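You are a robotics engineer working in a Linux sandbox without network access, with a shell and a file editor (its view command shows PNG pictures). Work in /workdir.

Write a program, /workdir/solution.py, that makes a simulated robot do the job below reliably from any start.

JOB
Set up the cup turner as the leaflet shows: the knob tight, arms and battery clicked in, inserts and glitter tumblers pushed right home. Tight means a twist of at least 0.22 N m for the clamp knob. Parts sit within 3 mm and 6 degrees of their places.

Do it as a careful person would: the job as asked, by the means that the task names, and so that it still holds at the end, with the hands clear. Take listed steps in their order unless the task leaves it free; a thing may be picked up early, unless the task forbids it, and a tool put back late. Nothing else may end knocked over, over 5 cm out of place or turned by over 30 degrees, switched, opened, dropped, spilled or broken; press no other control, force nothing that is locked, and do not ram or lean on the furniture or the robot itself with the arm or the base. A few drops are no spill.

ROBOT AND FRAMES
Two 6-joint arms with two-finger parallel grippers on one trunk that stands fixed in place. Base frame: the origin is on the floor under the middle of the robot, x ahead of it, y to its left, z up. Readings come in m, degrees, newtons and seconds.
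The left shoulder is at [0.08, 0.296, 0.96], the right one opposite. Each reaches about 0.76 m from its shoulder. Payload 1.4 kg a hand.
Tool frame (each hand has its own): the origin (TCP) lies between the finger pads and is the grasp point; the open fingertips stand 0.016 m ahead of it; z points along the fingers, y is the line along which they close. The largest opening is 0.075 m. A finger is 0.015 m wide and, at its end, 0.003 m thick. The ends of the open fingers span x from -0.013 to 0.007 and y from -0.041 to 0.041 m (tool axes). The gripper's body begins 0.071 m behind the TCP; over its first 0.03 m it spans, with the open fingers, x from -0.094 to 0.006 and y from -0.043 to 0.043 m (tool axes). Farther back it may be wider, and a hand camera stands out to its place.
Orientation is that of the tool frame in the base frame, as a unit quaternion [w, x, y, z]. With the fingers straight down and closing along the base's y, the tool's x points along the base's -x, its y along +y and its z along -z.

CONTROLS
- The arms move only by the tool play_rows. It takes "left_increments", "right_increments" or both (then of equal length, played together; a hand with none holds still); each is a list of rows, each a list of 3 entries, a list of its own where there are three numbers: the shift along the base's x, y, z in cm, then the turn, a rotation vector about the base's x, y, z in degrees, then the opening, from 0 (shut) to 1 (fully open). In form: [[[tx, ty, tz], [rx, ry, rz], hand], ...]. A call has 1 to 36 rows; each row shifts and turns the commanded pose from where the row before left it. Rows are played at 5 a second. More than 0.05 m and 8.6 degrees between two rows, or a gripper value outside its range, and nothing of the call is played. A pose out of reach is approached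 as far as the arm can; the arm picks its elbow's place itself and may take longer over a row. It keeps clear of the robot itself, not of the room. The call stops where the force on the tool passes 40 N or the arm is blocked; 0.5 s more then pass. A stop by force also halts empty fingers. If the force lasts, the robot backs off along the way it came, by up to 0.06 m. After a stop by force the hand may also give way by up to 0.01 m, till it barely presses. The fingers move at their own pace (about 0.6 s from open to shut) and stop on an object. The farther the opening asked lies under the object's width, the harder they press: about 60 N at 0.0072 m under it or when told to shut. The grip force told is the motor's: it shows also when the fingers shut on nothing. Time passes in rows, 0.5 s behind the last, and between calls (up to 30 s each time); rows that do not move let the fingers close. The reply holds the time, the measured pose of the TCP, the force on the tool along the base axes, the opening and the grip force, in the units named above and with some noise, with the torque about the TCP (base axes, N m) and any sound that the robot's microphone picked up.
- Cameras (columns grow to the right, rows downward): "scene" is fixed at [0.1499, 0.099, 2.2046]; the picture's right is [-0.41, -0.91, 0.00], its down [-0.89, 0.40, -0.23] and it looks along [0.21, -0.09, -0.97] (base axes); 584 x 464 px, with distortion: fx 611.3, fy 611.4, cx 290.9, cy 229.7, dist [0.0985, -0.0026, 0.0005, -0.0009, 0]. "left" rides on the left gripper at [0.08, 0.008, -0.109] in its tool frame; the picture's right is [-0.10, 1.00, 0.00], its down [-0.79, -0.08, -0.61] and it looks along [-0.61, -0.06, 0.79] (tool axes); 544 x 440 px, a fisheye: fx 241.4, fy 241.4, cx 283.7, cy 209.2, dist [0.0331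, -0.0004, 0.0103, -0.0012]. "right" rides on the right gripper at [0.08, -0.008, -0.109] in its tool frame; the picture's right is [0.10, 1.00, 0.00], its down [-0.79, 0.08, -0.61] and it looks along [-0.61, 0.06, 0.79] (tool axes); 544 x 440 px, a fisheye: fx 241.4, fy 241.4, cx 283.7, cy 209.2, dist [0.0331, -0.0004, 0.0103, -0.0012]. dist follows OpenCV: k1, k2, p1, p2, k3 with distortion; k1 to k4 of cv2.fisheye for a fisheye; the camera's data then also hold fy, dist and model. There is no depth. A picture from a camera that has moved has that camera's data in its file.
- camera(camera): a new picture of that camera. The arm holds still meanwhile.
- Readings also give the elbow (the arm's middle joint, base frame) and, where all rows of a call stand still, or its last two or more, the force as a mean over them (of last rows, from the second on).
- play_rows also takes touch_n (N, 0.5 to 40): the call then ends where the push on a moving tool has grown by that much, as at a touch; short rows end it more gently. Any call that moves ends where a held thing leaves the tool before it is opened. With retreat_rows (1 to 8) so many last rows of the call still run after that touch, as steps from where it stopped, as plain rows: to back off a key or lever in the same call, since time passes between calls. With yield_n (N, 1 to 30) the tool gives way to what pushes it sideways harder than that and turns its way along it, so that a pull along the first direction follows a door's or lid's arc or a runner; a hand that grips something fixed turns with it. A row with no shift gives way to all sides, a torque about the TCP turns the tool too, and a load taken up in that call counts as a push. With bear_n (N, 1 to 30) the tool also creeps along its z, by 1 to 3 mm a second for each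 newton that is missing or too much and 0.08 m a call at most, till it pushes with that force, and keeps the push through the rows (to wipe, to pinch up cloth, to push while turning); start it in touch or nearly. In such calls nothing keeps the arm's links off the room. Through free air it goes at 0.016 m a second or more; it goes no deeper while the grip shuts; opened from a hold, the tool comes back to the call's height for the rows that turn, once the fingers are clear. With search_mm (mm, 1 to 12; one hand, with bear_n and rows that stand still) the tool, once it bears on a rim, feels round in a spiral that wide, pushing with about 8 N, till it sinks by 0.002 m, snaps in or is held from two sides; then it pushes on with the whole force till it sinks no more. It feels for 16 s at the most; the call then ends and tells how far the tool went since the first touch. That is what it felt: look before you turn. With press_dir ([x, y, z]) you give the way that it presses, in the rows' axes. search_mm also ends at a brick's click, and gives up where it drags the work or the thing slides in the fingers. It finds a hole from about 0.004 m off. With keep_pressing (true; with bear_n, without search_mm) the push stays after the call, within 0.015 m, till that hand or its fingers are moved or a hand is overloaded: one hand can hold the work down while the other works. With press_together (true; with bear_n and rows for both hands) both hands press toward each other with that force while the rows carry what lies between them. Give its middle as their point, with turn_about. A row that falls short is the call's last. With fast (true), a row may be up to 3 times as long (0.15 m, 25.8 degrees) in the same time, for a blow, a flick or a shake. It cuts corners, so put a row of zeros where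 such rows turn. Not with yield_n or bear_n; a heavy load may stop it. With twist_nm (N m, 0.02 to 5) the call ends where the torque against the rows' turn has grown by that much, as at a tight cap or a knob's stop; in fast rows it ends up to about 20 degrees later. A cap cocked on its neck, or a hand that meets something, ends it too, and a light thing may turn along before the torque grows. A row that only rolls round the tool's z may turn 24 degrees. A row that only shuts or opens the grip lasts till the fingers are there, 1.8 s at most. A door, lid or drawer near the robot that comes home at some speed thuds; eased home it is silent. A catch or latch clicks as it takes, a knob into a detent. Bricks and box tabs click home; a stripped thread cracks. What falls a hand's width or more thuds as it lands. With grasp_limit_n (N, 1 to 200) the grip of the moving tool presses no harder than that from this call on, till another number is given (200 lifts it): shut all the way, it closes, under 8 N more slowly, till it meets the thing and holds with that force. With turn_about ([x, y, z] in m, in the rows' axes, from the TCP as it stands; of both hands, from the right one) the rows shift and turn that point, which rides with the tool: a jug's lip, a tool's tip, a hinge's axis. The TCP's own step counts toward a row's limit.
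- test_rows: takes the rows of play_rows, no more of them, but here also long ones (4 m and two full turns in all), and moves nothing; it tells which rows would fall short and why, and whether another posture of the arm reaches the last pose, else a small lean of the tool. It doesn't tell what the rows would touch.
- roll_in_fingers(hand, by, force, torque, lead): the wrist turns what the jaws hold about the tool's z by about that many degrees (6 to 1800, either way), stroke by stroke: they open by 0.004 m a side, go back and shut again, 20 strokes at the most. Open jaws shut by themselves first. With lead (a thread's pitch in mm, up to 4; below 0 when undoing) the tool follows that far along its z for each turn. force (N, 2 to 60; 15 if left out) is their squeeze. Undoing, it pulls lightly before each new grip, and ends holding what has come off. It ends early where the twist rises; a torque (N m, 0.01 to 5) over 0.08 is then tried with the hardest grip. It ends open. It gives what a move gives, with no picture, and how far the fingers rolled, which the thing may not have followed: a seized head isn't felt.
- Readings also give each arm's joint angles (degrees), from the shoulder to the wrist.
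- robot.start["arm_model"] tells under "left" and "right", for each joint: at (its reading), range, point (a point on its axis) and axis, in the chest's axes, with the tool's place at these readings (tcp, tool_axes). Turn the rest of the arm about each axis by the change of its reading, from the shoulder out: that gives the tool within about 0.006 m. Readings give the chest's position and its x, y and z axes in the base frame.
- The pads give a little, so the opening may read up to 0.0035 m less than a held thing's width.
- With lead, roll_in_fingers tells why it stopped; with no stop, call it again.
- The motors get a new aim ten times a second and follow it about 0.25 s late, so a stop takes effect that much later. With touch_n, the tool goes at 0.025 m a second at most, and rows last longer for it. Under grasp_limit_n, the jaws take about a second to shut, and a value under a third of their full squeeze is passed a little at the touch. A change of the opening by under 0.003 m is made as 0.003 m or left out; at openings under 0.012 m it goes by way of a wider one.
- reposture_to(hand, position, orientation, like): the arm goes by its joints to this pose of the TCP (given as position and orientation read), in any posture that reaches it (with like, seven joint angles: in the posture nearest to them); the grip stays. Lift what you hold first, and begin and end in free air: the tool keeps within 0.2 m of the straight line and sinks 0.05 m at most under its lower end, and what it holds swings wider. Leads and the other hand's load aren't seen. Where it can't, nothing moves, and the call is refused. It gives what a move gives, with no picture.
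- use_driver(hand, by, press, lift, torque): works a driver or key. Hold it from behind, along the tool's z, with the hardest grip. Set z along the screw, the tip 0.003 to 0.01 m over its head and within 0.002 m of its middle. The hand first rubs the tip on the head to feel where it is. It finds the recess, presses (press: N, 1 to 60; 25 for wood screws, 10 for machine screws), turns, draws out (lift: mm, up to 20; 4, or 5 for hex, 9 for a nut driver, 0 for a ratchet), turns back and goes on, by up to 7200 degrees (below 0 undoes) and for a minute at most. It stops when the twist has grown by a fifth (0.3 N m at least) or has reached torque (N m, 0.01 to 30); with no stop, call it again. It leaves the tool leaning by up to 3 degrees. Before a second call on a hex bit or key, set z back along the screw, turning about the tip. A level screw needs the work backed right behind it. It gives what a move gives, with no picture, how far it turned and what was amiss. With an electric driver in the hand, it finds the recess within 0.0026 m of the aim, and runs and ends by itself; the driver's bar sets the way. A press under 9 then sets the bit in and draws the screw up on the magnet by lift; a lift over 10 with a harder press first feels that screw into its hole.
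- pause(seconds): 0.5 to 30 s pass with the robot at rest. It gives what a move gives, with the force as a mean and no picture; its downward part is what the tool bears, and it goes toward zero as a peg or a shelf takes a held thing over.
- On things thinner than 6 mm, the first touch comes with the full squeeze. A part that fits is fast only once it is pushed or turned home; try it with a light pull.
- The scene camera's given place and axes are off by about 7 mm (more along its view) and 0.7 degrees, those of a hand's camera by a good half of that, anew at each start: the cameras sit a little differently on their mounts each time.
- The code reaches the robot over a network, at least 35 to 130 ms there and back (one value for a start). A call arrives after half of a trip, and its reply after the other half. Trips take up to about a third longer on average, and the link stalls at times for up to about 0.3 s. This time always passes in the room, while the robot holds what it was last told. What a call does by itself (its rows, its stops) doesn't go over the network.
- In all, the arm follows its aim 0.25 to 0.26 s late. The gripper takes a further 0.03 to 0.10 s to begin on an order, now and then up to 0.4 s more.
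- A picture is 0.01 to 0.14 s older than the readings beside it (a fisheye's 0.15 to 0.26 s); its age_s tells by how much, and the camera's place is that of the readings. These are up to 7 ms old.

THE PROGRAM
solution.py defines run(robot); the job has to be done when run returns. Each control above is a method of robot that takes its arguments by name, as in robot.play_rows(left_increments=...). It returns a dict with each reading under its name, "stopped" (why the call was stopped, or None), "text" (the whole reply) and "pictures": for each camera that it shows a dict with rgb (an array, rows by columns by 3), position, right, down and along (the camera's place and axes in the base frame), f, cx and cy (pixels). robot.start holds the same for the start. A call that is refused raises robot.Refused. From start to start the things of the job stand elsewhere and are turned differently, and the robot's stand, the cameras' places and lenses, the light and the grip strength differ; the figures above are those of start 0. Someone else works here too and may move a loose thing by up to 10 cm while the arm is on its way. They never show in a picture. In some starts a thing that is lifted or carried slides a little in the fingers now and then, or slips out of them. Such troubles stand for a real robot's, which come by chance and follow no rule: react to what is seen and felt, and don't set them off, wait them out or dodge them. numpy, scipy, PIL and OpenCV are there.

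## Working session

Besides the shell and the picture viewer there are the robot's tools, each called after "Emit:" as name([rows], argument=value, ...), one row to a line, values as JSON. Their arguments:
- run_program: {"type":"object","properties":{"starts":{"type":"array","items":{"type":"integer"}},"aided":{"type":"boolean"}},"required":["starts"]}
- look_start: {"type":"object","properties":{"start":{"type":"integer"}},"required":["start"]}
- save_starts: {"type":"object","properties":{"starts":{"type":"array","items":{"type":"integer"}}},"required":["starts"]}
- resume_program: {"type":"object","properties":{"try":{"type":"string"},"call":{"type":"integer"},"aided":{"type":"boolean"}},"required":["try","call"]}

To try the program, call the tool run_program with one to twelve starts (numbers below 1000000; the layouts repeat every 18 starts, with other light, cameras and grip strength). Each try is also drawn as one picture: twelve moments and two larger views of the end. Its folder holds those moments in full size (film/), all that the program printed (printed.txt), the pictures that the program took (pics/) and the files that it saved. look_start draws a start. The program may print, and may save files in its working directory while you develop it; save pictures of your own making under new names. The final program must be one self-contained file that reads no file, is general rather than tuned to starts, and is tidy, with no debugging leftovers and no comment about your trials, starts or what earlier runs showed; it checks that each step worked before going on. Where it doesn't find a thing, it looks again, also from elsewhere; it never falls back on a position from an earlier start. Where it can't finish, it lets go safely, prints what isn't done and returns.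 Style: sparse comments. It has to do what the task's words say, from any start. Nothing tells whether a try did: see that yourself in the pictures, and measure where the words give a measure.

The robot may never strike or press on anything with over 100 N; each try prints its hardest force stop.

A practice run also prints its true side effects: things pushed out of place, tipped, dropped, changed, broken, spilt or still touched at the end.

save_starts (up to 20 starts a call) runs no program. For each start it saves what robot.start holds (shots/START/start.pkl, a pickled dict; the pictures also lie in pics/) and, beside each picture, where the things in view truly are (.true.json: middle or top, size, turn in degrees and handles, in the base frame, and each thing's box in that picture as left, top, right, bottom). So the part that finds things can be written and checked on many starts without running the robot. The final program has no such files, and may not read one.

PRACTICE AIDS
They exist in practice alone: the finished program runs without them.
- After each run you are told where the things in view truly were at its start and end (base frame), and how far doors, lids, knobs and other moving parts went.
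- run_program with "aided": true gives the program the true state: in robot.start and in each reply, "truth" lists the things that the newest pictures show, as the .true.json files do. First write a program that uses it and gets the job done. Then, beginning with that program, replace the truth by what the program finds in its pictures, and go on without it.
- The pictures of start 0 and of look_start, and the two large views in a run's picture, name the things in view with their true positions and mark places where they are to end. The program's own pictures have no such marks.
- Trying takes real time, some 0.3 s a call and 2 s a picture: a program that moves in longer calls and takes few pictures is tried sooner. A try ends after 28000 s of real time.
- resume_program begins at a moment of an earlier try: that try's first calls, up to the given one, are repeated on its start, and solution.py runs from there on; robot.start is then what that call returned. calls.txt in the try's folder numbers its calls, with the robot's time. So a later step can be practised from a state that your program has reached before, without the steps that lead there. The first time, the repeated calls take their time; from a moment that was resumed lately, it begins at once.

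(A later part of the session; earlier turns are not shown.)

```bash
cd /workdir; cat dev/p2_view.py dev/p3_hand.py
```

```text
# ---------------------------------------------------------------- pictures

def camera_pose(picture):
    axes = np.array([picture["right"], picture["down"], picture["along"]], float).T
    return pose(picture["position"], Rotation.from_matrix(axes).as_matrix())


class View(Part):
    """A picture of a hand's fisheye camera; T is the camera's pose in the room."""

    def __init__(self, picture, T):
        super().__init__("view", None, T)
        self.rgb = np.asarray(picture["rgb"], np.float32) / 255
        self.smooth = cv2.GaussianBlur(self.rgb, (0, 0), 0.7)
        self.focal = np.array([picture["f"], picture.get("fy", picture["f"])], float)
        self.middle = np.array([picture["cx"], picture["cy"]], float)
        self.dist = np.asarray(picture["dist"], float)[:4]
        self.own = []

    def bend(self, angle):
        return angle * (1 + angle ** 2 * np.polyval(self.dist[::-1], angle ** 2))

    def pixels(self, local):
        r = np.maximum(np.hypot(local[..., 0], local[..., 1]), 1e-9)
        return local[..., :2] * (self.bend(np.arctan2(r, local[..., 2])) / r)[..., None] * self.focal + self.middle

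    def project(self, points):
        return self.pixels(apply(inv(self.T), points))

    def rays(self, uv):
        xy = (uv - self.middle) / self.focal
        angles = np.linspace(0, 1.6, 400)
        angle = np.interp(norm(xy, axis=-1), self.bend(angles), angles)[..., None]
        return np.concatenate([unit(xy) * np.sin(angle), np.cos(angle)], -1) @ self.T[:3, :3].T

    def inside(self, uv, margin=3):
        h, w = self.rgb.shape[:2]
        return ((uv[..., 0] > margin) & (uv[..., 0] < w - 1 - margin) & (uv[..., 1] > margin)
                & (uv[..., 1] < h - 1 - margin) & (norm((uv - self.middle) / self.focal, axis=-1) < 1.14))

    def sample(self, uv):
        uv = uv.astype(np.float32)
        return cv2.remap(self.smooth, uv[..., 0], uv[..., 1], cv2.INTER_LINEAR, borderMode=cv2.BORDER_REPLICATE)


def shade(material, normal):
    return ALBEDO[material] * (0.72 + 0.28 * normal[:, 2:])


class Edges:
    """The visible edge points of some parts in a view, with how well the picture fits across each."""

    def __init__(self, view, parts, scene, reach, spacing=2.5):
        self.view, self.parts, self.reach = view, parts, reach
        eye = view.T[:3, 3]
        found = [part.shape.edges(apply(inv(part.T), eye)) for part in parts]
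        who = np.concatenate([np.full(len(p), k) for k, (p, _) in enumerate(found)])
        index = np.concatenate([np.arange(len(p)) for p, _ in found])
        local = np.vstack([p for p, _ in found])
        points = np.vstack([apply(part.T, p) for part, (p, _) in zip(parts, found)])
        tangents = np.vstack([t @ part.T[:3, :3].T for part, (_, t) in zip(parts, found)])
        uv = view.project(points)
        along = view.project(points + tangents * MM) - uv
        distance = norm(points - eye, axis=1)
        keep = np.nonzero(view.inside(uv) & (norm(along, axis=1) * distance > 0.25 * MM * view.focal[0]))[0]
        scene = list(scene) + view.own
        depth = cast(scene, eye, unit(points[keep] - eye))[0]
        keep = keep[depth > distance[keep] - 0.8 * MM]
        cell = np.c_[np.floor(uv[keep] / spacing), np.round(heading(along[keep].T) / 45) % 4]
        keep = keep[np.unique(cell, axis=0, return_index=True)[1]]
        normal = unit(along[keep])[:, ::-1] * (1, -1)
        sides = [cast(scene, eye, view.rays(uv[keep] + s * 1.3 * normal)) for s in (-1, 1)]
        (d0, w0, m0, n0), (d1, w1, m1, n1) = sides
        with np.errstate(invalid="ignore"):
            jump = np.abs(d0 - d1) > 8 * MM
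        crease = (m0 == m1) & (((n0 * n1).sum(1) < 0.7) | jump)
        ours = np.array([any(p is q for q in parts) for p in scene] + [False])
        hidden = ((d0 < distance[keep] - 4 * MM) & ~ours[w0]) | ((d1 < distance[keep] - 4 * MM) & ~ours[w1])
        good = ((m0 != m1) | crease) & ~hidden
        keep = keep[good]
        self.who, self.index, self.local = who[keep], index[keep], local[keep]
        self.uv, self.normal = uv[keep], normal[good]
        self.sides = np.c_[m0, m1][good]
        self.expected = (shade(m1, n1) - shade(m0, n0))[good]
        self.count = len(keep)
        if self.count:
            self.score()

    def score(self):
        steps = np.arange(-self.reach - 1, self.reach + 1.01, 0.5)
        uv = self.uv[:, None] + steps[:, None] * self.normal[:, None]
        along = 1.0 * self.normal[:, None, ::-1] * (1, -1)
        colour = (self.view.sample(uv) + self.view.sample(uv + along) + self.view.sample(uv - along)) / 3
        change = colour[:, 4:] - colour[:, :-4]
        same = self.sides[:, 0] == self.sides[:, 1]
        vague = same | np.isin(self.sides, [MATERIAL["none"], MATERIAL["metal"]]).any(1)
        size = norm(self.expected, axis=1)
        matched = (change * unit(self.expected)[:, None]).sum(2)
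        strength = norm(change, axis=2)
        signed = np.maximum(matched, 0) ** 2 / (strength + 1e-6)
        self.response = np.where((vague | (size < 0.12))[:, None], strength, signed)
        self.response *= self.view.inside(uv[:, 2:-2], 1)
        needed = np.clip(0.22 * size, 0.04, 0.2)[:, None]
        self.weight = np.where(same, 0.35, np.where(vague, 0.5, 1.0))
        self.fit = self.response ** 2 / (self.response ** 2 + needed ** 2)
        self.steps = steps[2:-2]
        r = self.response
        self.peak = np.zeros_like(r, bool)
        self.peak[:, 1:-1] = (r[:, 1:-1] >= r[:, :-2]) & (r[:, 1:-1] > r[:, 2:]) & (self.fit[:, 1:-1] > 0.12)
        self.peak &= r > 0.5 * maximum_filter1d(r, 9, axis=1)
        self.place = np.tile(self.steps, (self.count, 1))
        bend = np.minimum(r[:, :-2] - 2 * r[:, 1:-1] + r[:, 2:], -1e-9)
        self.place[:, 1:-1] += np.clip(0.25 * (r[:, :-2] - r[:, 2:]) / bend, -0.25, 0.25)

    def slopes(self, things=()):
        """Where the points now lie across their edges, and how that changes with the poses of these things."""
        back = inv(self.view.T)
        T = np.array([back @ part.T for part in self.parts])[self.who]
        local = np.einsum("nij,nj->ni", T[:, :3, :3], self.local) + T[:, :3, 3]
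        uv = self.view.pixels(local)
        slope = np.stack([((self.view.pixels(local + 1e-5 * e) - uv) * self.normal).sum(1) for e in np.eye(3)], 1) / 1e-5
        in_part = np.einsum("nji,nj->ni", T[:, :3, :3], slope)
        by_part = np.c_[in_part, np.cross(self.local, in_part)]
        J = np.zeros((self.count, len(things), 6))
        for column, thing in enumerate(things):
            if thing is self.view:
                J[:, column] = -np.c_[slope, np.cross(local, slope)]
            for k, part in enumerate(self.parts):
                if thing is part or thing is part.parent:
                    carry = np.eye(6) if thing is part else adjoint(inv(part.local))
                    J[self.who == k, column] += by_part[self.who == k] @ carry
        return ((uv - self.uv) * self.normal).sum(1), J.reshape(self.count, 6 * len(things))

    def match(self, at, width):
        """Offset to the likeliest picture edge, and its weight."""
        off = self.place - at[:, None]
        likely = np.where(self.peak, self.fit * np.exp(-0.5 * (off / width) ** 2), 0)
        best = likely.argmax(1)[:, None]
        return np.take_along_axis(off, best, 1)[:, 0], np.take_along_axis(likely, best, 1)[:, 0] * self.weight

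    def quality(self, which=slice(None)):
        """The share of the edge points that the picture bears out."""
        if not self.count:
            return 0.0
        weight = self.match(self.slopes()[0], 1.0)[1]
        return weight[which].sum() / max(self.weight[which].sum(), 1e-9)

    def search(self, at, slope, sigma, seed=0):
        """The step within about the spread sigma that lays most edge points on picture edges."""
        rng = np.random.default_rng(seed)
        pick = rng.permutation(self.count)[:450]
        slope, at = slope[pick] @ sigma, at[pick]
        ridge = (self.fit * self.peak * self.weight[:, None])[pick]
        rows = np.arange(len(pick))[:, None]
        gain = np.linalg.svd(slope / np.sqrt(len(pick)), full_matrices=False)
        axes, pixels = gain[2], gain[1]
        tries = rng.normal(size=(1500, 6)) * 1.2
        tries[0] = 0
        width = max(0.22 * pixels[0], 1.0)
        for _ in range(6):
            table = maximum_filter1d(ridge, 2 * int(width) + 1, axis=1)
            table = gaussian_filter1d(table, width, axis=1, mode="constant")
            table[:, [0, -1]] = 0
            cell = np.clip(np.rint((at[:, None] + slope @ tries.T + self.reach) * 2), 0, table.shape[1] - 1)
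            value = table[rows, cell.astype(int)].sum(0) / self.weight[pick].sum() - 0.004 * (tries ** 2).sum(1)
            best = tries[np.argsort(-value)[:25]]
            noise = rng.normal(size=(500, 6)) * np.minimum(width / np.maximum(pixels, 1e-6), 0.6) @ axes
            tries = np.vstack([best, best[rng.integers(0, 25, 500) * rng.integers(0, 2, 500)] + noise])
            width = max(width * 0.65, 1.0)
        return sigma @ best[0]


PIXEL_NOISE = 1.2


def adjust(edge_sets, free, widths=(2.5, 1.8, 1.3, 1.0, 1.0)):
    """Fit views and parts to the edges. free: {view or part: (prior local pose, spread in its own axes)}."""
    things = list(free)
    column = {thing: slice(6 * k, 6 * k + 6) for k, thing in enumerate(things)}
    prior = block_diag(*(np.linalg.inv(free[t][1] @ free[t][1].T + 1e-12 * np.eye(6)) for t in things))
    for width in widths:
        H = prior.copy()
        g = -prior @ np.concatenate([log6(inv(free[t][0]) @ t.local) for t in things])
        for edges in (e for e in edge_sets if e.count):
            at, J = edges.slopes(things)
            off, weight = edges.match(at, width)
            weight = weight / PIXEL_NOISE ** 2
            H += J.T @ (J * weight[:, None])
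            g += J.T @ (weight * off)
        step = np.linalg.solve(H, g)
        for thing in things:
            thing.local = thing.local @ exp6(step[column[thing]])
    cover = np.linalg.inv(H)
    return {thing: cover[column[thing], column[thing]] for thing in things}


def locate(view, thing, parts, scene, sigma, tries=2):
    """Search for the pose of the view, or of the thing that these parts make up; gives the quality of the fit."""
    free = {thing: (thing.local, sigma)}
    for k in range(tries):
        edges = Edges(view, parts, scene, 4)
        if edges.count < 8:
            return 0.0
        slope = edges.slopes([thing])[1]
        scale = sigma * (1.0 if k == 0 else 0.3)
        edges.reach = int(np.clip(2.5 * np.percentile(norm(slope @ scale, axis=1), 80), 4, 45))
        edges.score()
        thing.local = thing.local @ exp6(edges.search(np.zeros(edges.count), slope, scale))
        adjust([edges], free, (2.0, 1.5))
    edges = Edges(view, parts, scene, 4)
    adjust([edges], free, (1.5, 1.2, 1.0))
    return edges.quality()

# ---------------------------------------------------------------- the arms

FULL_WIDTH = 0.075
STIFFNESS = np.array([300.0, 390.0, 350.0, 15.0, 13.0, 9.5])
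DOWN = pose(R=np.diag([-1.0, 1.0, -1.0]))


class Trouble(Exception):
    pass


def spin(axis, angles):
    K = np.cross(np.eye(3), axis)
    a = np.asarray(angles)[..., None, None]
    return np.eye(3) + np.sin(a) * K + (1 - np.cos(a)) * K @ K


def angle_about(axis, a, b):
    return np.arctan2(np.cross(a, b) @ axis, (a * b).sum(-1) - (a @ axis) * (b @ axis))


class Linkage:
    """Forward and inverse kinematics of one arm, from the robot's own description."""

    def __init__(self, start, side):
        model, used = start["arm_model"][side], [0, 1, 3, 4, 5, 6]
        chest = pose(start["chest position"], np.array(start["chest axes"], float).T)
        self.at, self.range = (np.array(model[k], float)[used] * DEG for k in ("at", "range"))
        self.points = apply(chest, np.array(model["point"], float)[used])
        self.axes = unit(np.array(model["axis"], float)[used] @ chest[:3, :3].T)
        self.tool = chest @ pose(model["tcp"], Rotation.from_matrix(np.array(model["tool_axes"]).T).as_matrix())
        self.wrist = self.points[5] + self.axes[5] * ((self.points[4] - self.points[5]) @ self.axes[5])

    def forward(self, q):
        """The tool's pose, and a point on and the direction of each joint's axis, for one posture or many."""
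        T, points, axes = np.broadcast_to(np.eye(4), q.shape[:-1] + (4, 4)), [], []
        for k, (point, axis) in enumerate(zip(self.points, self.axes)):
            points.append(T[..., :3, :3] @ point + T[..., :3, 3])
            axes.append(T[..., :3, :3] @ axis)
            R = spin(axis, q[..., k] - self.at[k])
            T = T @ pose(point - R @ point, R)
        return T @ self.tool, np.stack(points, -2), np.stack(axes, -2)

    def inverse(self, T):
        """Joint angles for one pose or many, and their least distance (degrees) from a limit."""
        P, A = self.points, self.axes
        D = T @ inv(self.tool)
        wrist = D[..., :3, :3] @ self.wrist + D[..., :3, 3] - P[0]
        swing = angle_about(A[0], self.wrist - P[0], wrist)
        back = spin(A[0], -swing)
        R, wrist = back @ D[..., :3, :3], (back @ wrist[..., None])[..., 0] + P[0]
        last = R @ A[5]
        a, b = A[1] @ A[5], A[1] @ np.cross(A[4], A[5])
        side = np.arctan2(b, a) - np.sign(b) * np.arccos(np.clip(last @ A[1] / np.hypot(a, b), -1, 1))
        pitch = angle_about(A[1], spin(A[4], side) @ A[5], last)
        rest = np.swapaxes(spin(A[1], pitch) @ spin(A[4], side), -1, -2) @ R
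        roll = angle_about(A[5], A[4], rest @ A[4])
        reach = wrist - spin(A[1], pitch) @ (self.wrist - P[3]) - P[1]
        upper, lower, reach = (v - A[1] * (v @ A[1])[..., None] for v in (P[2] - P[1], P[3] - P[2], reach))
        bent = angle_about(A[1], upper, lower)
        cosine = ((reach ** 2).sum(-1) - upper @ upper - lower @ lower) / (2 * norm(upper) * norm(lower))
        elbow = np.sign(bent) * np.arccos(np.clip(cosine, -1, 1)) - bent
        shoulder = angle_about(A[1], upper + spin(A[1], elbow) @ lower, reach)
        q = wrap(self.at + np.stack([swing, shoulder, elbow, pitch - shoulder - elbow, side, roll], -1), 2 * np.pi)
        room = np.minimum(q - self.range[:, 0], self.range[:, 1] - q).min(-1) / DEG
        return q, np.where(np.abs(cosine) < 1, room, -90.0)


class Calibration:
    """A Kalman filter for where the tool truly is, against where the motors say it is."""

    SPREAD = np.r_[[0.6 * DEG, 0.6 * DEG, 0.6 * DEG, 2 * DEG, 1.5 * DEG, 0.5 * DEG], [0.02 * DEG] * 2, [0.05 * DEG] * 4,
                   [3 * MM] * 3, 0.4 * DEG, 0.4 * DEG, 2.5 * DEG, [3 * MM] * 3, 0.2 * DEG, 0.2 * DEG, 0.6 * DEG]
    LOCAL = np.r_[[0.7 * MM] * 3, [0.18 * DEG] * 3]

    def __init__(self, linkage):
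        self.linkage = linkage
        self.state = np.zeros(30)
        self.state[8:10] = 0.1 * DEG
        self.cover = np.diag(np.r_[self.SPREAD, self.LOCAL] ** 2)
        self.anchor = linkage.tool

    def memory(self, read):
        distance, angle = gap(read, self.anchor)
        return np.exp(-distance / 0.15 - angle / 60)

    def basis(self, read, memory):
        _, P, A = self.linkage.forward(self.linkage.inverse(read)[0])
        p, R = read[:3, 3], read[:3, :3]
        J = np.vstack([np.cross(A, p - P).T, A.T])
        masses = ((1, 12, (P[1] + P[2]) / 2), (2, 10, (P[2] + P[3]) / 2), (3, 6, (P[3] + P[4]) / 2), (5, 8, P[5] + 0.04 * R[:, 2]))
        load = [sum(w * np.cross(EZ, c - P[j]) @ A[j] for last, w, c in masses if j <= last) for j in range(6)]
        room = np.block([[np.eye(3), np.cross(np.eye(3), p - (0.45, 0, 0.8)).T], [np.zeros((3, 3)), np.eye(3)]])
        return np.hstack([J, J * load, block_diag(R, R), room, memory * np.eye(6)])

    def error(self, read):
        return self.basis(read, self.memory(read)) @ self.state

    def true(self, read):
        e = self.error(read)
        return pose(read[:3, 3] + e[:3], rot(e[3:]) @ read[:3, :3])

    def reading(self, true):
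        read = true
        for _ in range(3):
            e = self.error(read)
            read = pose(true[:3, 3] - e[:3], rot(-e[3:]) @ true[:3, :3])
        return read

    def doubt(self, read):
        """The spread of the true pose, in the tool's axes."""
        memory = self.memory(read)
        B = block_diag(read[:3, :3].T, read[:3, :3].T) @ self.basis(read, memory)
        return np.linalg.cholesky(B @ self.cover @ B.T + np.diag(self.LOCAL ** 2) * (1.3 - memory ** 2))

    def learn(self, read, true, cover):
        fade = np.r_[np.ones(24), np.full(6, min(self.memory(read), 0.85))]
        self.state, self.anchor = self.state * fade, read
        self.cover = self.cover * np.outer(fade, fade) + np.diag(np.r_[np.zeros(24), self.LOCAL ** 2] * (1 - fade ** 2))
        B, R = self.basis(read, 1.0), block_diag(true[:3, :3], true[:3, :3])
        gain = self.cover @ B.T @ np.linalg.inv(B @ self.cover @ B.T + R @ cover @ R.T)
        self.state = self.state + gain @ (np.r_[true[:3, 3] - read[:3, 3], rotvec(true @ inv(read))] - B @ self.state)
        self.cover = self.cover - gain @ B @ self.cover


class Link:
    """The line to the robot; keeps the newest readings."""

    def __init__(self, robot):
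        self.robot, self.last = robot, robot.start

    def call(self, name, **arguments):
        reply = getattr(self.robot, name)(**arguments)
        if "left_position" in reply:
            self.last = reply
        return reply


class Hand:
    """One arm. Poses given to it are true poses in the room; aim is its command in the motors' terms."""

    def __init__(self, link, side):
        self.link, self.side = link, side
        self.linkage = Linkage(link.last, side)
        self.calibration = Calibration(self.linkage)
        self.told_mount = inv(self.linkage.tool) @ camera_pose(link.last["pictures"][side])
        self.mount = self.told_mount
        self.update()
        self.aim = self.read
        self.opening = min(self.width / FULL_WIDTH, 1.0)
        self.held, self.held_width = None, None

    def update(self):
        readings = self.link.last
        w, x, y, z = readings[self.side + "_orientation"]
        self.read = pose(readings[self.side + "_position"], Rotation.from_quat([x, y, z, w]).as_matrix())
        self.T = self.calibration.true(self.read)
        self.width = readings[self.side + "_width"]
        self.force = np.array(readings[self.side + "_ft_force"], float)

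    def play(self, aims, rest=0, beside=None, **options):
        """Run through these commanded poses, one row each; beside is another hand with its last command."""
        aims = list(aims) + [aims[-1] if len(aims) else self.aim] * rest
        plans = {self: aims}
        if beside:
            plans[beside[0]] = [blend(beside[0].aim, beside[1], (k + 1) / len(aims)) for k in range(len(aims))]
        for first in range(0, len(aims), 36):
            batches = {hand: [hand.aim] + plan[first:first + 36] for hand, plan in plans.items()}
            rows = {hand.side + "_increments": [
                [((b - a)[:3, 3] * 100).tolist(), (rotvec(b @ inv(a)) / DEG).tolist(), float(hand.opening)]
                for a, b in zip(batch, batch[1:])] for hand, batch in batches.items()}
            reply = self.link.call("play_rows", **rows, **options)
            if any("out of reach" in key for key in reply):
                reply["stopped"] = reply["stopped"] or "out of reach"
            for hand, batch in batches.items():
                hand.update()
                hand.aim = hand.read if reply["stopped"] else batch[-1]
            if reply["stopped"]:
                break
        return reply

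    def rows_along(self, path, speed):
        """Poses along a path of commanded poses, at speed (m per row), gentle at both ends."""
        path = [self.aim] + list(path)
        lengths = [max(d / speed, a / min(7.5, speed * 400)) for d, a in map(gap, path, path[1:])]
        marks = np.r_[0, np.cumsum(lengths) + 1e-9 * np.arange(1, len(path))]
        pace = np.ones(int(np.ceil(marks[-1] + 1.2)) if marks[-1] > 1 else 1)
        pace[[0, -1]] = 0.4
        aims = []
        for s in np.cumsum(pace) / pace.sum() * marks[-1]:
            k = min(np.searchsorted(marks, s), len(path) - 1)
            aims.append(blend(path[k - 1], path[k], (s - marks[k - 1]) / (marks[k] - marks[k - 1])))
        return aims

    def go(self, *path, speed=0.03, rest=0, **options):
        return self.play(self.rows_along([self.calibration.reading(T) for T in path], speed), rest, **options)

    def step(self, by, speed=0.01, **options):
        """Shift the command, keeping whatever lead it has over the tool."""
        return self.play(self.rows_along([moved(self.aim, by)], speed), **options)

    def shift_to(self, T, speed=0.01, **options):
        aim = pose(self.aim[:3, 3] + T[:3, 3] - self.T[:3, 3], (T @ inv(self.T) @ self.aim)[:3, :3])
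        return self.play(self.rows_along([aim], speed), **options)

    def creep(self, T, way, marks):
        """Come up to T along way by these marks (mm short of it), steering by the readings against the friction."""
        for left in marks:
            error = T[:3, 3] - way * left * MM - self.T[:3, 3]
            along = way * (error @ way)
            aim = pose(self.aim[:3, 3] + 0.9 * along + 0.7 * (error - along),
                       rot(0.6 * rotvec(T @ inv(self.T))) @ self.aim[:3, :3])
            reply = self.play(self.rows_along([aim], 0.012))
            if reply["stopped"]:
                raise Trouble("the %s hand met something" % self.side)

    def strained(self, aim, force, point):
        """The command under which the soft joints, at rest under aim, press with this force at that point."""
        q = self.linkage.inverse(aim)[0]
        _, points, axes = self.linkage.forward(q)
        return self.linkage.forward(q + (axes * np.cross(point - points, force)).sum(1) / STIFFNESS)[0]

    def relax(self):
        self.play(self.rows_along([self.read], 0.006))

    def jaws(self, width, **options):
        self.opening = float(np.clip(width / FULL_WIDTH, 0, 1))
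        return self.play([self.aim], **options)

    def picture(self):
        picture = self.link.call("camera", camera=self.side)["pictures"][self.side]
        read = camera_pose(picture) @ inv(self.told_mount)
        view = View(picture, self.calibration.true(read) @ self.mount)
        view.read, view.width = read, self.width
        view.own = gripper_parts(inv(self.mount), self.width, view)
        return view

    def find_mount(self, views):
        """Measure where the camera sits on the hand from the outlines of the fingers."""
        backdrop, sigma = new_part("backdrop", np.eye(4)), spread(3.0, 0.25)
        fingers = [gripper_parts(np.eye(4), view.width) for view in views]
        camera = copy.copy(views[0])
        camera.T, camera.own = self.told_mount, []
        locate(camera, camera, fingers[0][:2], fingers[0] + [backdrop], sigma)
        edge_sets = []
        for view, parts in zip(views, fingers):
            camera.smooth = view.smooth
            edge_sets.append(Edges(camera, parts[:2], parts + [backdrop], 4))
            edge_sets[-1].weight[edge_sets[-1].sides[:, 0] == edge_sets[-1].sides[:, 1]] = 0
        adjust(edge_sets, {camera: (self.told_mount, sigma)})
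        self.mount = camera.T

    def reaches(self, T):
        """Degrees to spare in the tightest joint, the elbow's stretch counted in; for one pose or many."""
        q, room = self.linkage.inverse(T)
        return np.minimum(room, q[..., 2] / DEG - 20)

    def bulk(self):
        return gripper_parts(self.T, self.width) + [new_part("wrist", self.T)] + [self.held] * bool(self.held)

    def skin(self):
        own = np.vstack([finger_skin(max(self.width, self.opening * FULL_WIDTH)), BODY_SKIN])
        return np.vstack([own, apply(self.held.local, SKINS[self.held.kind])]) if self.held else own
```

```bash
cd /workdir; cat dev/p4_world.py dev/p5_grasp.py
```

```text
# ---------------------------------------------------------------- the work place

LEANS = np.array([rot((a * DEG, b * DEG, 0)) for a, b in sorted(itertools.product(range(-22, 23, 2), repeat=2), key=norm)])
ASIDES = [np.zeros(3)] + [apply(turn(EZ, a), (far, 0, 0.01)) for far in (0.02, 0.05) for a in (180, 135, 225, 90, 270, 45, 315, 0)]


def clearance(points, parts, most=0.03):
    """The least distance from the parts of each set of points (n, m, 3), up to most."""
    least = np.full(len(points), most)
    flat = points.reshape(-1, 3)
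    low, high = flat.min(0) - most, flat.max(0) + most
    for part in parts:
        T = part.T
        corners = apply(T, part.shape.corners)
        a, b = corners.min(0), corners.max(0)
        if (a < high).all() and (b > low).all():
            near = np.nonzero(((flat > a - most) & (flat < b + most)).all(1))[0]
            if len(near):
                np.minimum.at(least, near // points.shape[1], part.shape.distance(apply(inv(T), flat[near])))
    return least


def swept(poses, points):
    poses = np.asarray(poses)
    return points @ np.swapaxes(poses[:, :3, :3], 1, 2) + poses[:, None, :3, 3]


def line(A, B, step=0.015):
    distance, angle = gap(A, B)
    n = int(max(distance / step, angle / 6)) + 1
    return [blend(A, B, (k + 1) / n) for k in range(n)]


def resting(T, mm, degrees, tilt=0.15):
    """The spread of a thing that lies on something."""
    return spread((mm, mm, 0.15 + 0.6 * tilt), (tilt, tilt, degrees), level(T))


class World:
    """What the program believes about the table, kept up to date by the hands' pictures."""

    def __init__(self, robot):
        self.link = Link(robot)
        self.hands = [Hand(self.link, side) for side in ("left", "right")]
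        self.board, self.base = None, None
        self.fixtures, self.parts = [], []

    def set_board(self, T):
        self.board = new_part("board", T)
        self.fixtures = [self.board] + [new_part(kind, np.eye(4), self.board) for kind in ("table", "leaflet", "wall")]

    def other(self, hand):
        return self.hands[1 - self.hands.index(hand)]

    def lying(self, but=()):
        return [part for part in self.parts if not isinstance(part.parent, Hand) and part not in but]

    def obstacles(self, hand, but=()):
        return self.fixtures + self.lying(but) + self.other(hand).bulk()

    def group(self, part):
        return [part] + [child for child in self.parts if child.parent is part]

    def lodgings(self, kind, T):
        """How a part that stands like T can lie at that place: flat, or tipped over the board's edge."""
        local, half = inv(self.board.T) @ T, np.array(BOARD_SIZE) * MM / 2
        points = SKINS[kind] @ local[:3, :3].T
        points = points[points[:, 2] < points[:, 2].min() + 6 * MM] @ np.swapaxes(LEANS, 1, 2)
        floor = np.where((np.abs(points[..., :2] + local[:2, 3]) < half).all(2), 0, -BOARD_THICKNESS * MM)
        height = (floor - points[..., 2]).max(1)
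        outward = unit(np.r_[np.sign(local[:2, 3]) * (np.abs(local[:2, 3]) > half - 0.03), 0])
        choices = {0, np.argmin(height + 0.012 * LEANS[:, 2] @ outward)}
        return [self.board.T @ pose((*local[:2, 3], height[k]), LEANS[k] @ local[:3, :3]) for k in sorted(choices)]

    def look(self, hand, *sought):
        """Take a picture and fit the hand, the parts and what it holds to it; sought parts may be further off."""
        view = hand.picture()
        if hand.held:
            rider = new_part(hand.held.kind, inv(hand.mount) @ hand.held.local, view)
            view.own.append(rider)
        scene = self.fixtures[:2] + self.lying() + self.other(hand).bulk()
        doubt = adjoint(inv(hand.mount)) @ hand.calibration.doubt(view.read)
        free = {view: (view.local, doubt)}
        free.update({part: (part.local, part.slack) for part in self.lying()})
        unsure = [member for part in sought if norm(part.slack[:3]) > 4 * MM for member in self.group(part)]
        locate(view, view, [self.board] + self.lying(unsure), scene, doubt)
        for part in sought:
            locate(view, part, self.group(part), scene, part.slack)
        edges = Edges(view, [self.board] + self.lying(), scene, 4)
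        counts = np.bincount(edges.who, minlength=len(edges.parts))
        free = {thing: prior for thing, prior in free.items()
                if thing is view or sum(counts[edges.parts.index(p)] for p in self.group(thing)) >= 10}
        cover = adjust([edges], free, (2.0, 1.4, 1.0, 1.0))
        view.quality = edges.quality()
        view.seen = {part: (count, edges.quality(edges.who == k)) for k, (part, count) in enumerate(zip(edges.parts, counts))}
        for part in (thing for thing in free if thing is not view):
            floor = resting(part.T, 0.4, 0.3, 0.03) if part.parent is None else spread(0.15, 0.2)
            part.slack = np.linalg.cholesky(cover[part] + floor @ floor.T)
        carry = adjoint(hand.mount)
        hand.calibration.learn(view.read, view.T @ inv(hand.mount), carry @ cover[view] @ carry.T)
        hand.update()
        if hand.held:
            view.held_quality = locate(view, rider, [rider], scene, hand.held.slack)
            hand.held.local = hand.mount @ rider.local
        return view

    def raised(self, hand, T, height):
        """T brought up to that height, and drawn towards the shoulder if need be."""
        T = moved(T, max(0, height - T[2, 3]) * EZ)
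        inward = unit((hand.linkage.points[0] - T[:3, 3]) * (1, 1, 0))
        options = np.array([moved(T, inward * 0.015 * k) for k in range(12)])
        return options[np.argmax(hand.reaches(options) > 2)]

    def route(self, hand, goal, margin=0.02):
        """A free way to the goal: up, across by the joints, down."""
        start, points, obstacles = hand.T, hand.skin(), self.obstacles(hand)
        ends = clearance(swept([start, goal], points), obstacles) - 1.5 * MM

        def free(path):
            path = np.array(path)
            away = [norm(path[:, :3, 3] - T[:3, 3], axis=1) for T in (start, goal)]
            needed = np.minimum(margin, np.minimum(ends[0] + 0.08 * away[0], ends[1] + 0.08 * away[1]))
            return (hand.linkage.inverse(path)[1] > 0).all() and (clearance(swept(path, points), obstacles) > needed).all()

        def way_up(T, height):
            if T[2, 3] >= height:
                return [T]
            for aside in ASIDES:
                bend = moved(T, aside)
                path = [T] + line(T, bend)[:len(aside.nonzero()[0]) * 9] + line(bend, self.raised(hand, bend, height))
                if free(path):
                    return path
            return None

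        for height in np.r_[0, np.arange(0.82, 1.07, 0.03)]:
            up = way_up(start, height)
            down = up and way_up(goal, height)
            if down:
                qa, qb = hand.linkage.inverse(np.array([up[-1], down[-1]]))[0]
                n = int(np.abs(qb - qa).max() / (3 * DEG)) + 2
                across = list(hand.linkage.forward(qa + np.outer(np.arange(1, n) / n, qb - qa))[0])
                if free(across):
                    return up[1:] + across + down[::-1]
        return None

    def travel(self, hand, goal, speed=0.04):
        path = self.route(hand, goal)
        if path is None:
            raise Trouble("no free way for the %s hand" % hand.side)
        reply = hand.go(*path, speed=speed)
        if reply["stopped"] or gap(hand.T, goal)[0] > 0.025:
            raise Trouble("the %s hand was held up on its way" % hand.side)

    def park(self, hand):
        sign = np.sign(hand.linkage.points[0][1])
        y = np.clip(self.board.T[1, 3] + sign * 0.46, -0.42, 0.48)
        goal = pose((0.26, y, 1.0)) @ turn(EY, -10) @ DOWN
        if gap(hand.T, goal)[0] > 0.03:
            self.travel(hand, goal)

# ---------------------------------------------------------------- grasps

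PAD_AHEAD = 10.0
HOVER = 0.05


def turns(axis, step, span=360):
    return [turn(axis, a) for a in range(0, span, step)]


def round_pinches(places, width, step=15):
    return [((x, 0, 0), T[:3, 1], width, cost) for x, cost in places for T in turns(EX, step, 180)]


# Point between the pads, closing axis, width (mm) and how little it is liked.
PINCHES = {
    "base": [((BLOCK_X, POST_Y, 80), axis, 14, 0) for axis in (EX, EY)],
    "motor": [((0, 0, 12), EY, 46, 0), ((0, 0, 22), EY, 46, 0.5), ((0, 0, 24), EX, 49.6, 1.0)],
    "bar": [((0, y, z), EX, 27.4, abs(y) / 40 + (z - 4) / 3) for y in (-50, -25, 0, 25, 50) for z in (4, 6)],
    "knob": [((0, 0, 4), T[:3, 1], 29.4, 0) for T in turns(EZ, 60, 180)]
    + [((0, 0, 5), T[:3, 0], 33.5, 1.5) for T in turns(EZ, 60, 180)],
    "pan": [((x, 0, 2), EY, 58, abs(x) / 50) for x in (-25, 0, 25)]
    + [((x, 0, 6), EX, 2, 2.5) for x in (-51, 51)],
    "arm": [((39, 0, 0), axis, 24, 0) for axis in (EY, EZ)] + round_pinches([(15, 1.5)], 15.8),
    "insert": round_pinches([(-6, 0)], 50),
    "red": round_pinches([(-15, 0)], 56.2),
    "blue": round_pinches([(-15, 0)], 56.2),
    "battery": [((0, 0, 9), EY, 30, 0), ((0, -4, 7), EX, 44, 0.3), ((0, -4, 0), EZ, 42, 0.6)],
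}
SYMMETRIES = {"motor": [np.eye(4)], "bar": turns(EZ, 180), "knob": turns(EZ, 15), "pan": turns(EZ, 180),
              "arm": turns(EX, 90), "insert": turns(EX, 15), "red": turns(EX, 15), "blue": turns(EX, 15),
              "battery": [np.eye(4)]}
STANCES = {"motor": [shift(z=31)], "bar": [shift(z=5)], "knob": [shift(z=10.5)], "pan": [shift(z=8.5)],
           "arm": [shift(z=12)], "battery": [shift(z=21), shift(z=15) @ turn(EX, -90)],
           "insert": [shift(z=26) @ turn(EY, a) for a in (-90, 90)],
           "red": [shift(z=50) @ turn(EY, -90)], "blue": [shift(z=50) @ turn(EY, -90)]}


class Grasps:
    """All the ways to take one kind of part: the tool's poses in the part's frame."""

    def __init__(self, kind):
        found = []
        for point, axis, width, cost in PINCHES[kind]:
            first = unit(np.cross(axis, EX if abs(axis[0]) < 0.01 else EZ))
            for y in (axis, -axis):
                start = pose(np.array(point) * MM, np.c_[np.cross(y, first), y, first])
                found += [(start @ T @ shift(z=-PAD_AHEAD), width * MM, cost) for T in turns(EY, 10)]
        T, width, cost = map(np.array, zip(*found))
        free = clearance(swept(T, BODY_SKIN), [new_part(kind, np.eye(4))]) > 6 * MM
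        self.T, self.width, self.cost = T[free], width[free], cost[free]

    def costs(self, hand, T):
        """How awkward each grasp is for this hand with the part at T; inf where it can't be had."""
        tools = T @ self.T
        tilt = np.arccos(np.clip(-tools[:, 2, 2], -1, 1)) / DEG
        cost = np.full(len(tools), np.inf)
        k = np.nonzero(tilt < 66)[0]
        above = tools[k] + pose(HOVER * EZ) - np.eye(4)
        room = np.minimum(hand.reaches(tools[k]), hand.reaches(above) + 3)
        awkward = ((tilt[k] - 20) / 40) ** 2 + 8 / np.maximum(room, 1) + 2 * tools[k, 2, 1] ** 2 + self.cost[k] / 2
        cost[k] = np.where(room > 4, awkward, np.inf)
        return cost


class Place:
    """A pose for a part, and the straight way that it is moved to get there."""

    def __init__(self, T, way=-EZ, run=0.0, final=False):
        self.T, self.way, self.run, self.final = T, way, run, final


class Move:
    """One lift of a part: the hand, its grasp, where it goes, and the room beside the fingers at both ends."""

    def __init__(self, hand, grasp, width, place, gaps):
        self.hand, self.grasp, self.width, self.place, self.gaps = hand, grasp, width, place, gaps


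class Planner:
    LIFT_COST = 5.0

    def __init__(self, world):
        self.world = world
        self.grasps = {kind: Grasps(kind) for kind in PINCHES}

    def finger_room(self, part, place, grasp, width, gaps=(8, 5, 3)):
        """How far (m) the fingers can open to each side there, or 0 if the hand doesn't fit."""
        obstacles = self.world.fixtures + self.world.lying([part])
        tool = place.T @ grasp
        poses = [moved(tool, EZ * h) for h in (0, 0.015, 0.03, HOVER)]
        poses += [moved(tool, -place.way * s) for s in np.arange(place.run, 0, -0.015)]
        if clearance(swept(poses, BODY_SKIN), obstacles).min() < 7 * MM:
            return 0
        for side in np.array(gaps) * MM:
            fingers = swept(poses, finger_skin(min(width + 2 * side, FULL_WIDTH)))
            if clearance(fingers, obstacles[:2]).min() > 1.2 * MM and clearance(fingers, obstacles[2:]).min() > 2.5 * MM:
                return side
        return 0

    def spots(self, part, count=8, keep_out=()):
        """Free places on the board, far from other things and from each other."""
        grid = np.array([(x, y, 6) for x in range(-135, 136, 30) for y in range(-360, 361, 30)]) * MM
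        grid = apply(self.world.board.T, grid)
        others = np.vstack([apply(p.T, SKINS[p.kind]) for p in self.world.lying([part]) + list(keep_out)])
        room = cKDTree(others[:, :2]).query(grid[:, :2])[0]
        merit = np.minimum(room, 0.09) - 0.1 * np.abs(grid[:, 0] - 0.36) - 0.03 * np.abs(grid[:, 1])
        found = []
        for k in np.argsort(-merit):
            if room[k] > 0.03 and len(found) < count and all(norm(grid[k] - p) > 0.07 for p in found):
                found.append(grid[k])
        return [p - 6 * MM * EZ for p in found]

    def stops(self, part, keep_out=()):
        """Places where the part could be put down."""
        poses = [pose(p) @ yaw @ stance for p in self.spots(part, keep_out=keep_out)
                 for yaw in turns(EZ, 15) for stance in STANCES[part.kind]]
        points = swept(poses, SKINS[part.kind][::3])
        free = clearance(points, self.world.lying([part]) + list(keep_out)) > 0.014
        on_board = (np.abs(apply(inv(self.world.board.T), points)[..., :2]) < np.array(BOARD_SIZE) * MM / 2).all((1, 2))
        return [Place(T) for T, ok in zip(poses, free & on_board) if ok]

    def chain(self, part, places, hands, lifts, last_hands):
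        """The cheapest series of at most that many lifts from where the part lies to a final place."""
        grasps = self.grasps[part.kind]
        places = [Place(part.T)] + places
        cost = np.array([np.r_[tuple(grasps.costs(hand, place.T) + (hand not in last_hands and place.final) * 1e3
                                     for hand in hands)] for place in places])
        final = np.array([place.final for place in places])
        rooms, n = {}, len(grasps.T)
        for _ in range(2500):
            to_go, choices = np.where(final, 0.0, np.inf), []
            for _ in range(lifts):
                arrive = cost + to_go[:, None]
                total = cost + arrive.min(0) + self.LIFT_COST
                choices.append((total.argmin(1), arrive.argmin(0)))
                to_go = np.where(final, 0.0, total.min(1))
            if to_go[0] > 500:
                break
            here, moves = 0, []
            for best, target in reversed(choices):
                g, there = best[here], target[best[here]]
                grasp, width = grasps.T[g % n], grasps.width[g % n]
                for end in (here, there):
                    if (end, g % n) not in rooms:
                        rooms[end, g % n] = self.finger_room(part, places[end], grasp, width)
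                        cost[end, g % n::n] += 0.008 / rooms[end, g % n] - 1 if rooms[end, g % n] else np.inf
                gaps = rooms[here, g % n], rooms[there, g % n]
                if not min(gaps):
                    break
                moves.append(Move(hands[g // n], grasp, width, places[there], gaps))
                if final[there]:
                    return to_go[0], moves
                here = there
        return np.inf, []

    def next_move(self, part, goals, last_hands=None):
        hands = self.world.hands
        cost, moves = self.chain(part, goals, hands, 1, last_hands or hands)
        if cost > 2 * self.LIFT_COST + 2:
            cost, moves = self.chain(part, goals + self.stops(part), hands, 4, last_hands or hands)
        if not moves:
            raise Trouble("no way to take the " + part.kind)
        self.last = cost, moves
        return moves[0]
```

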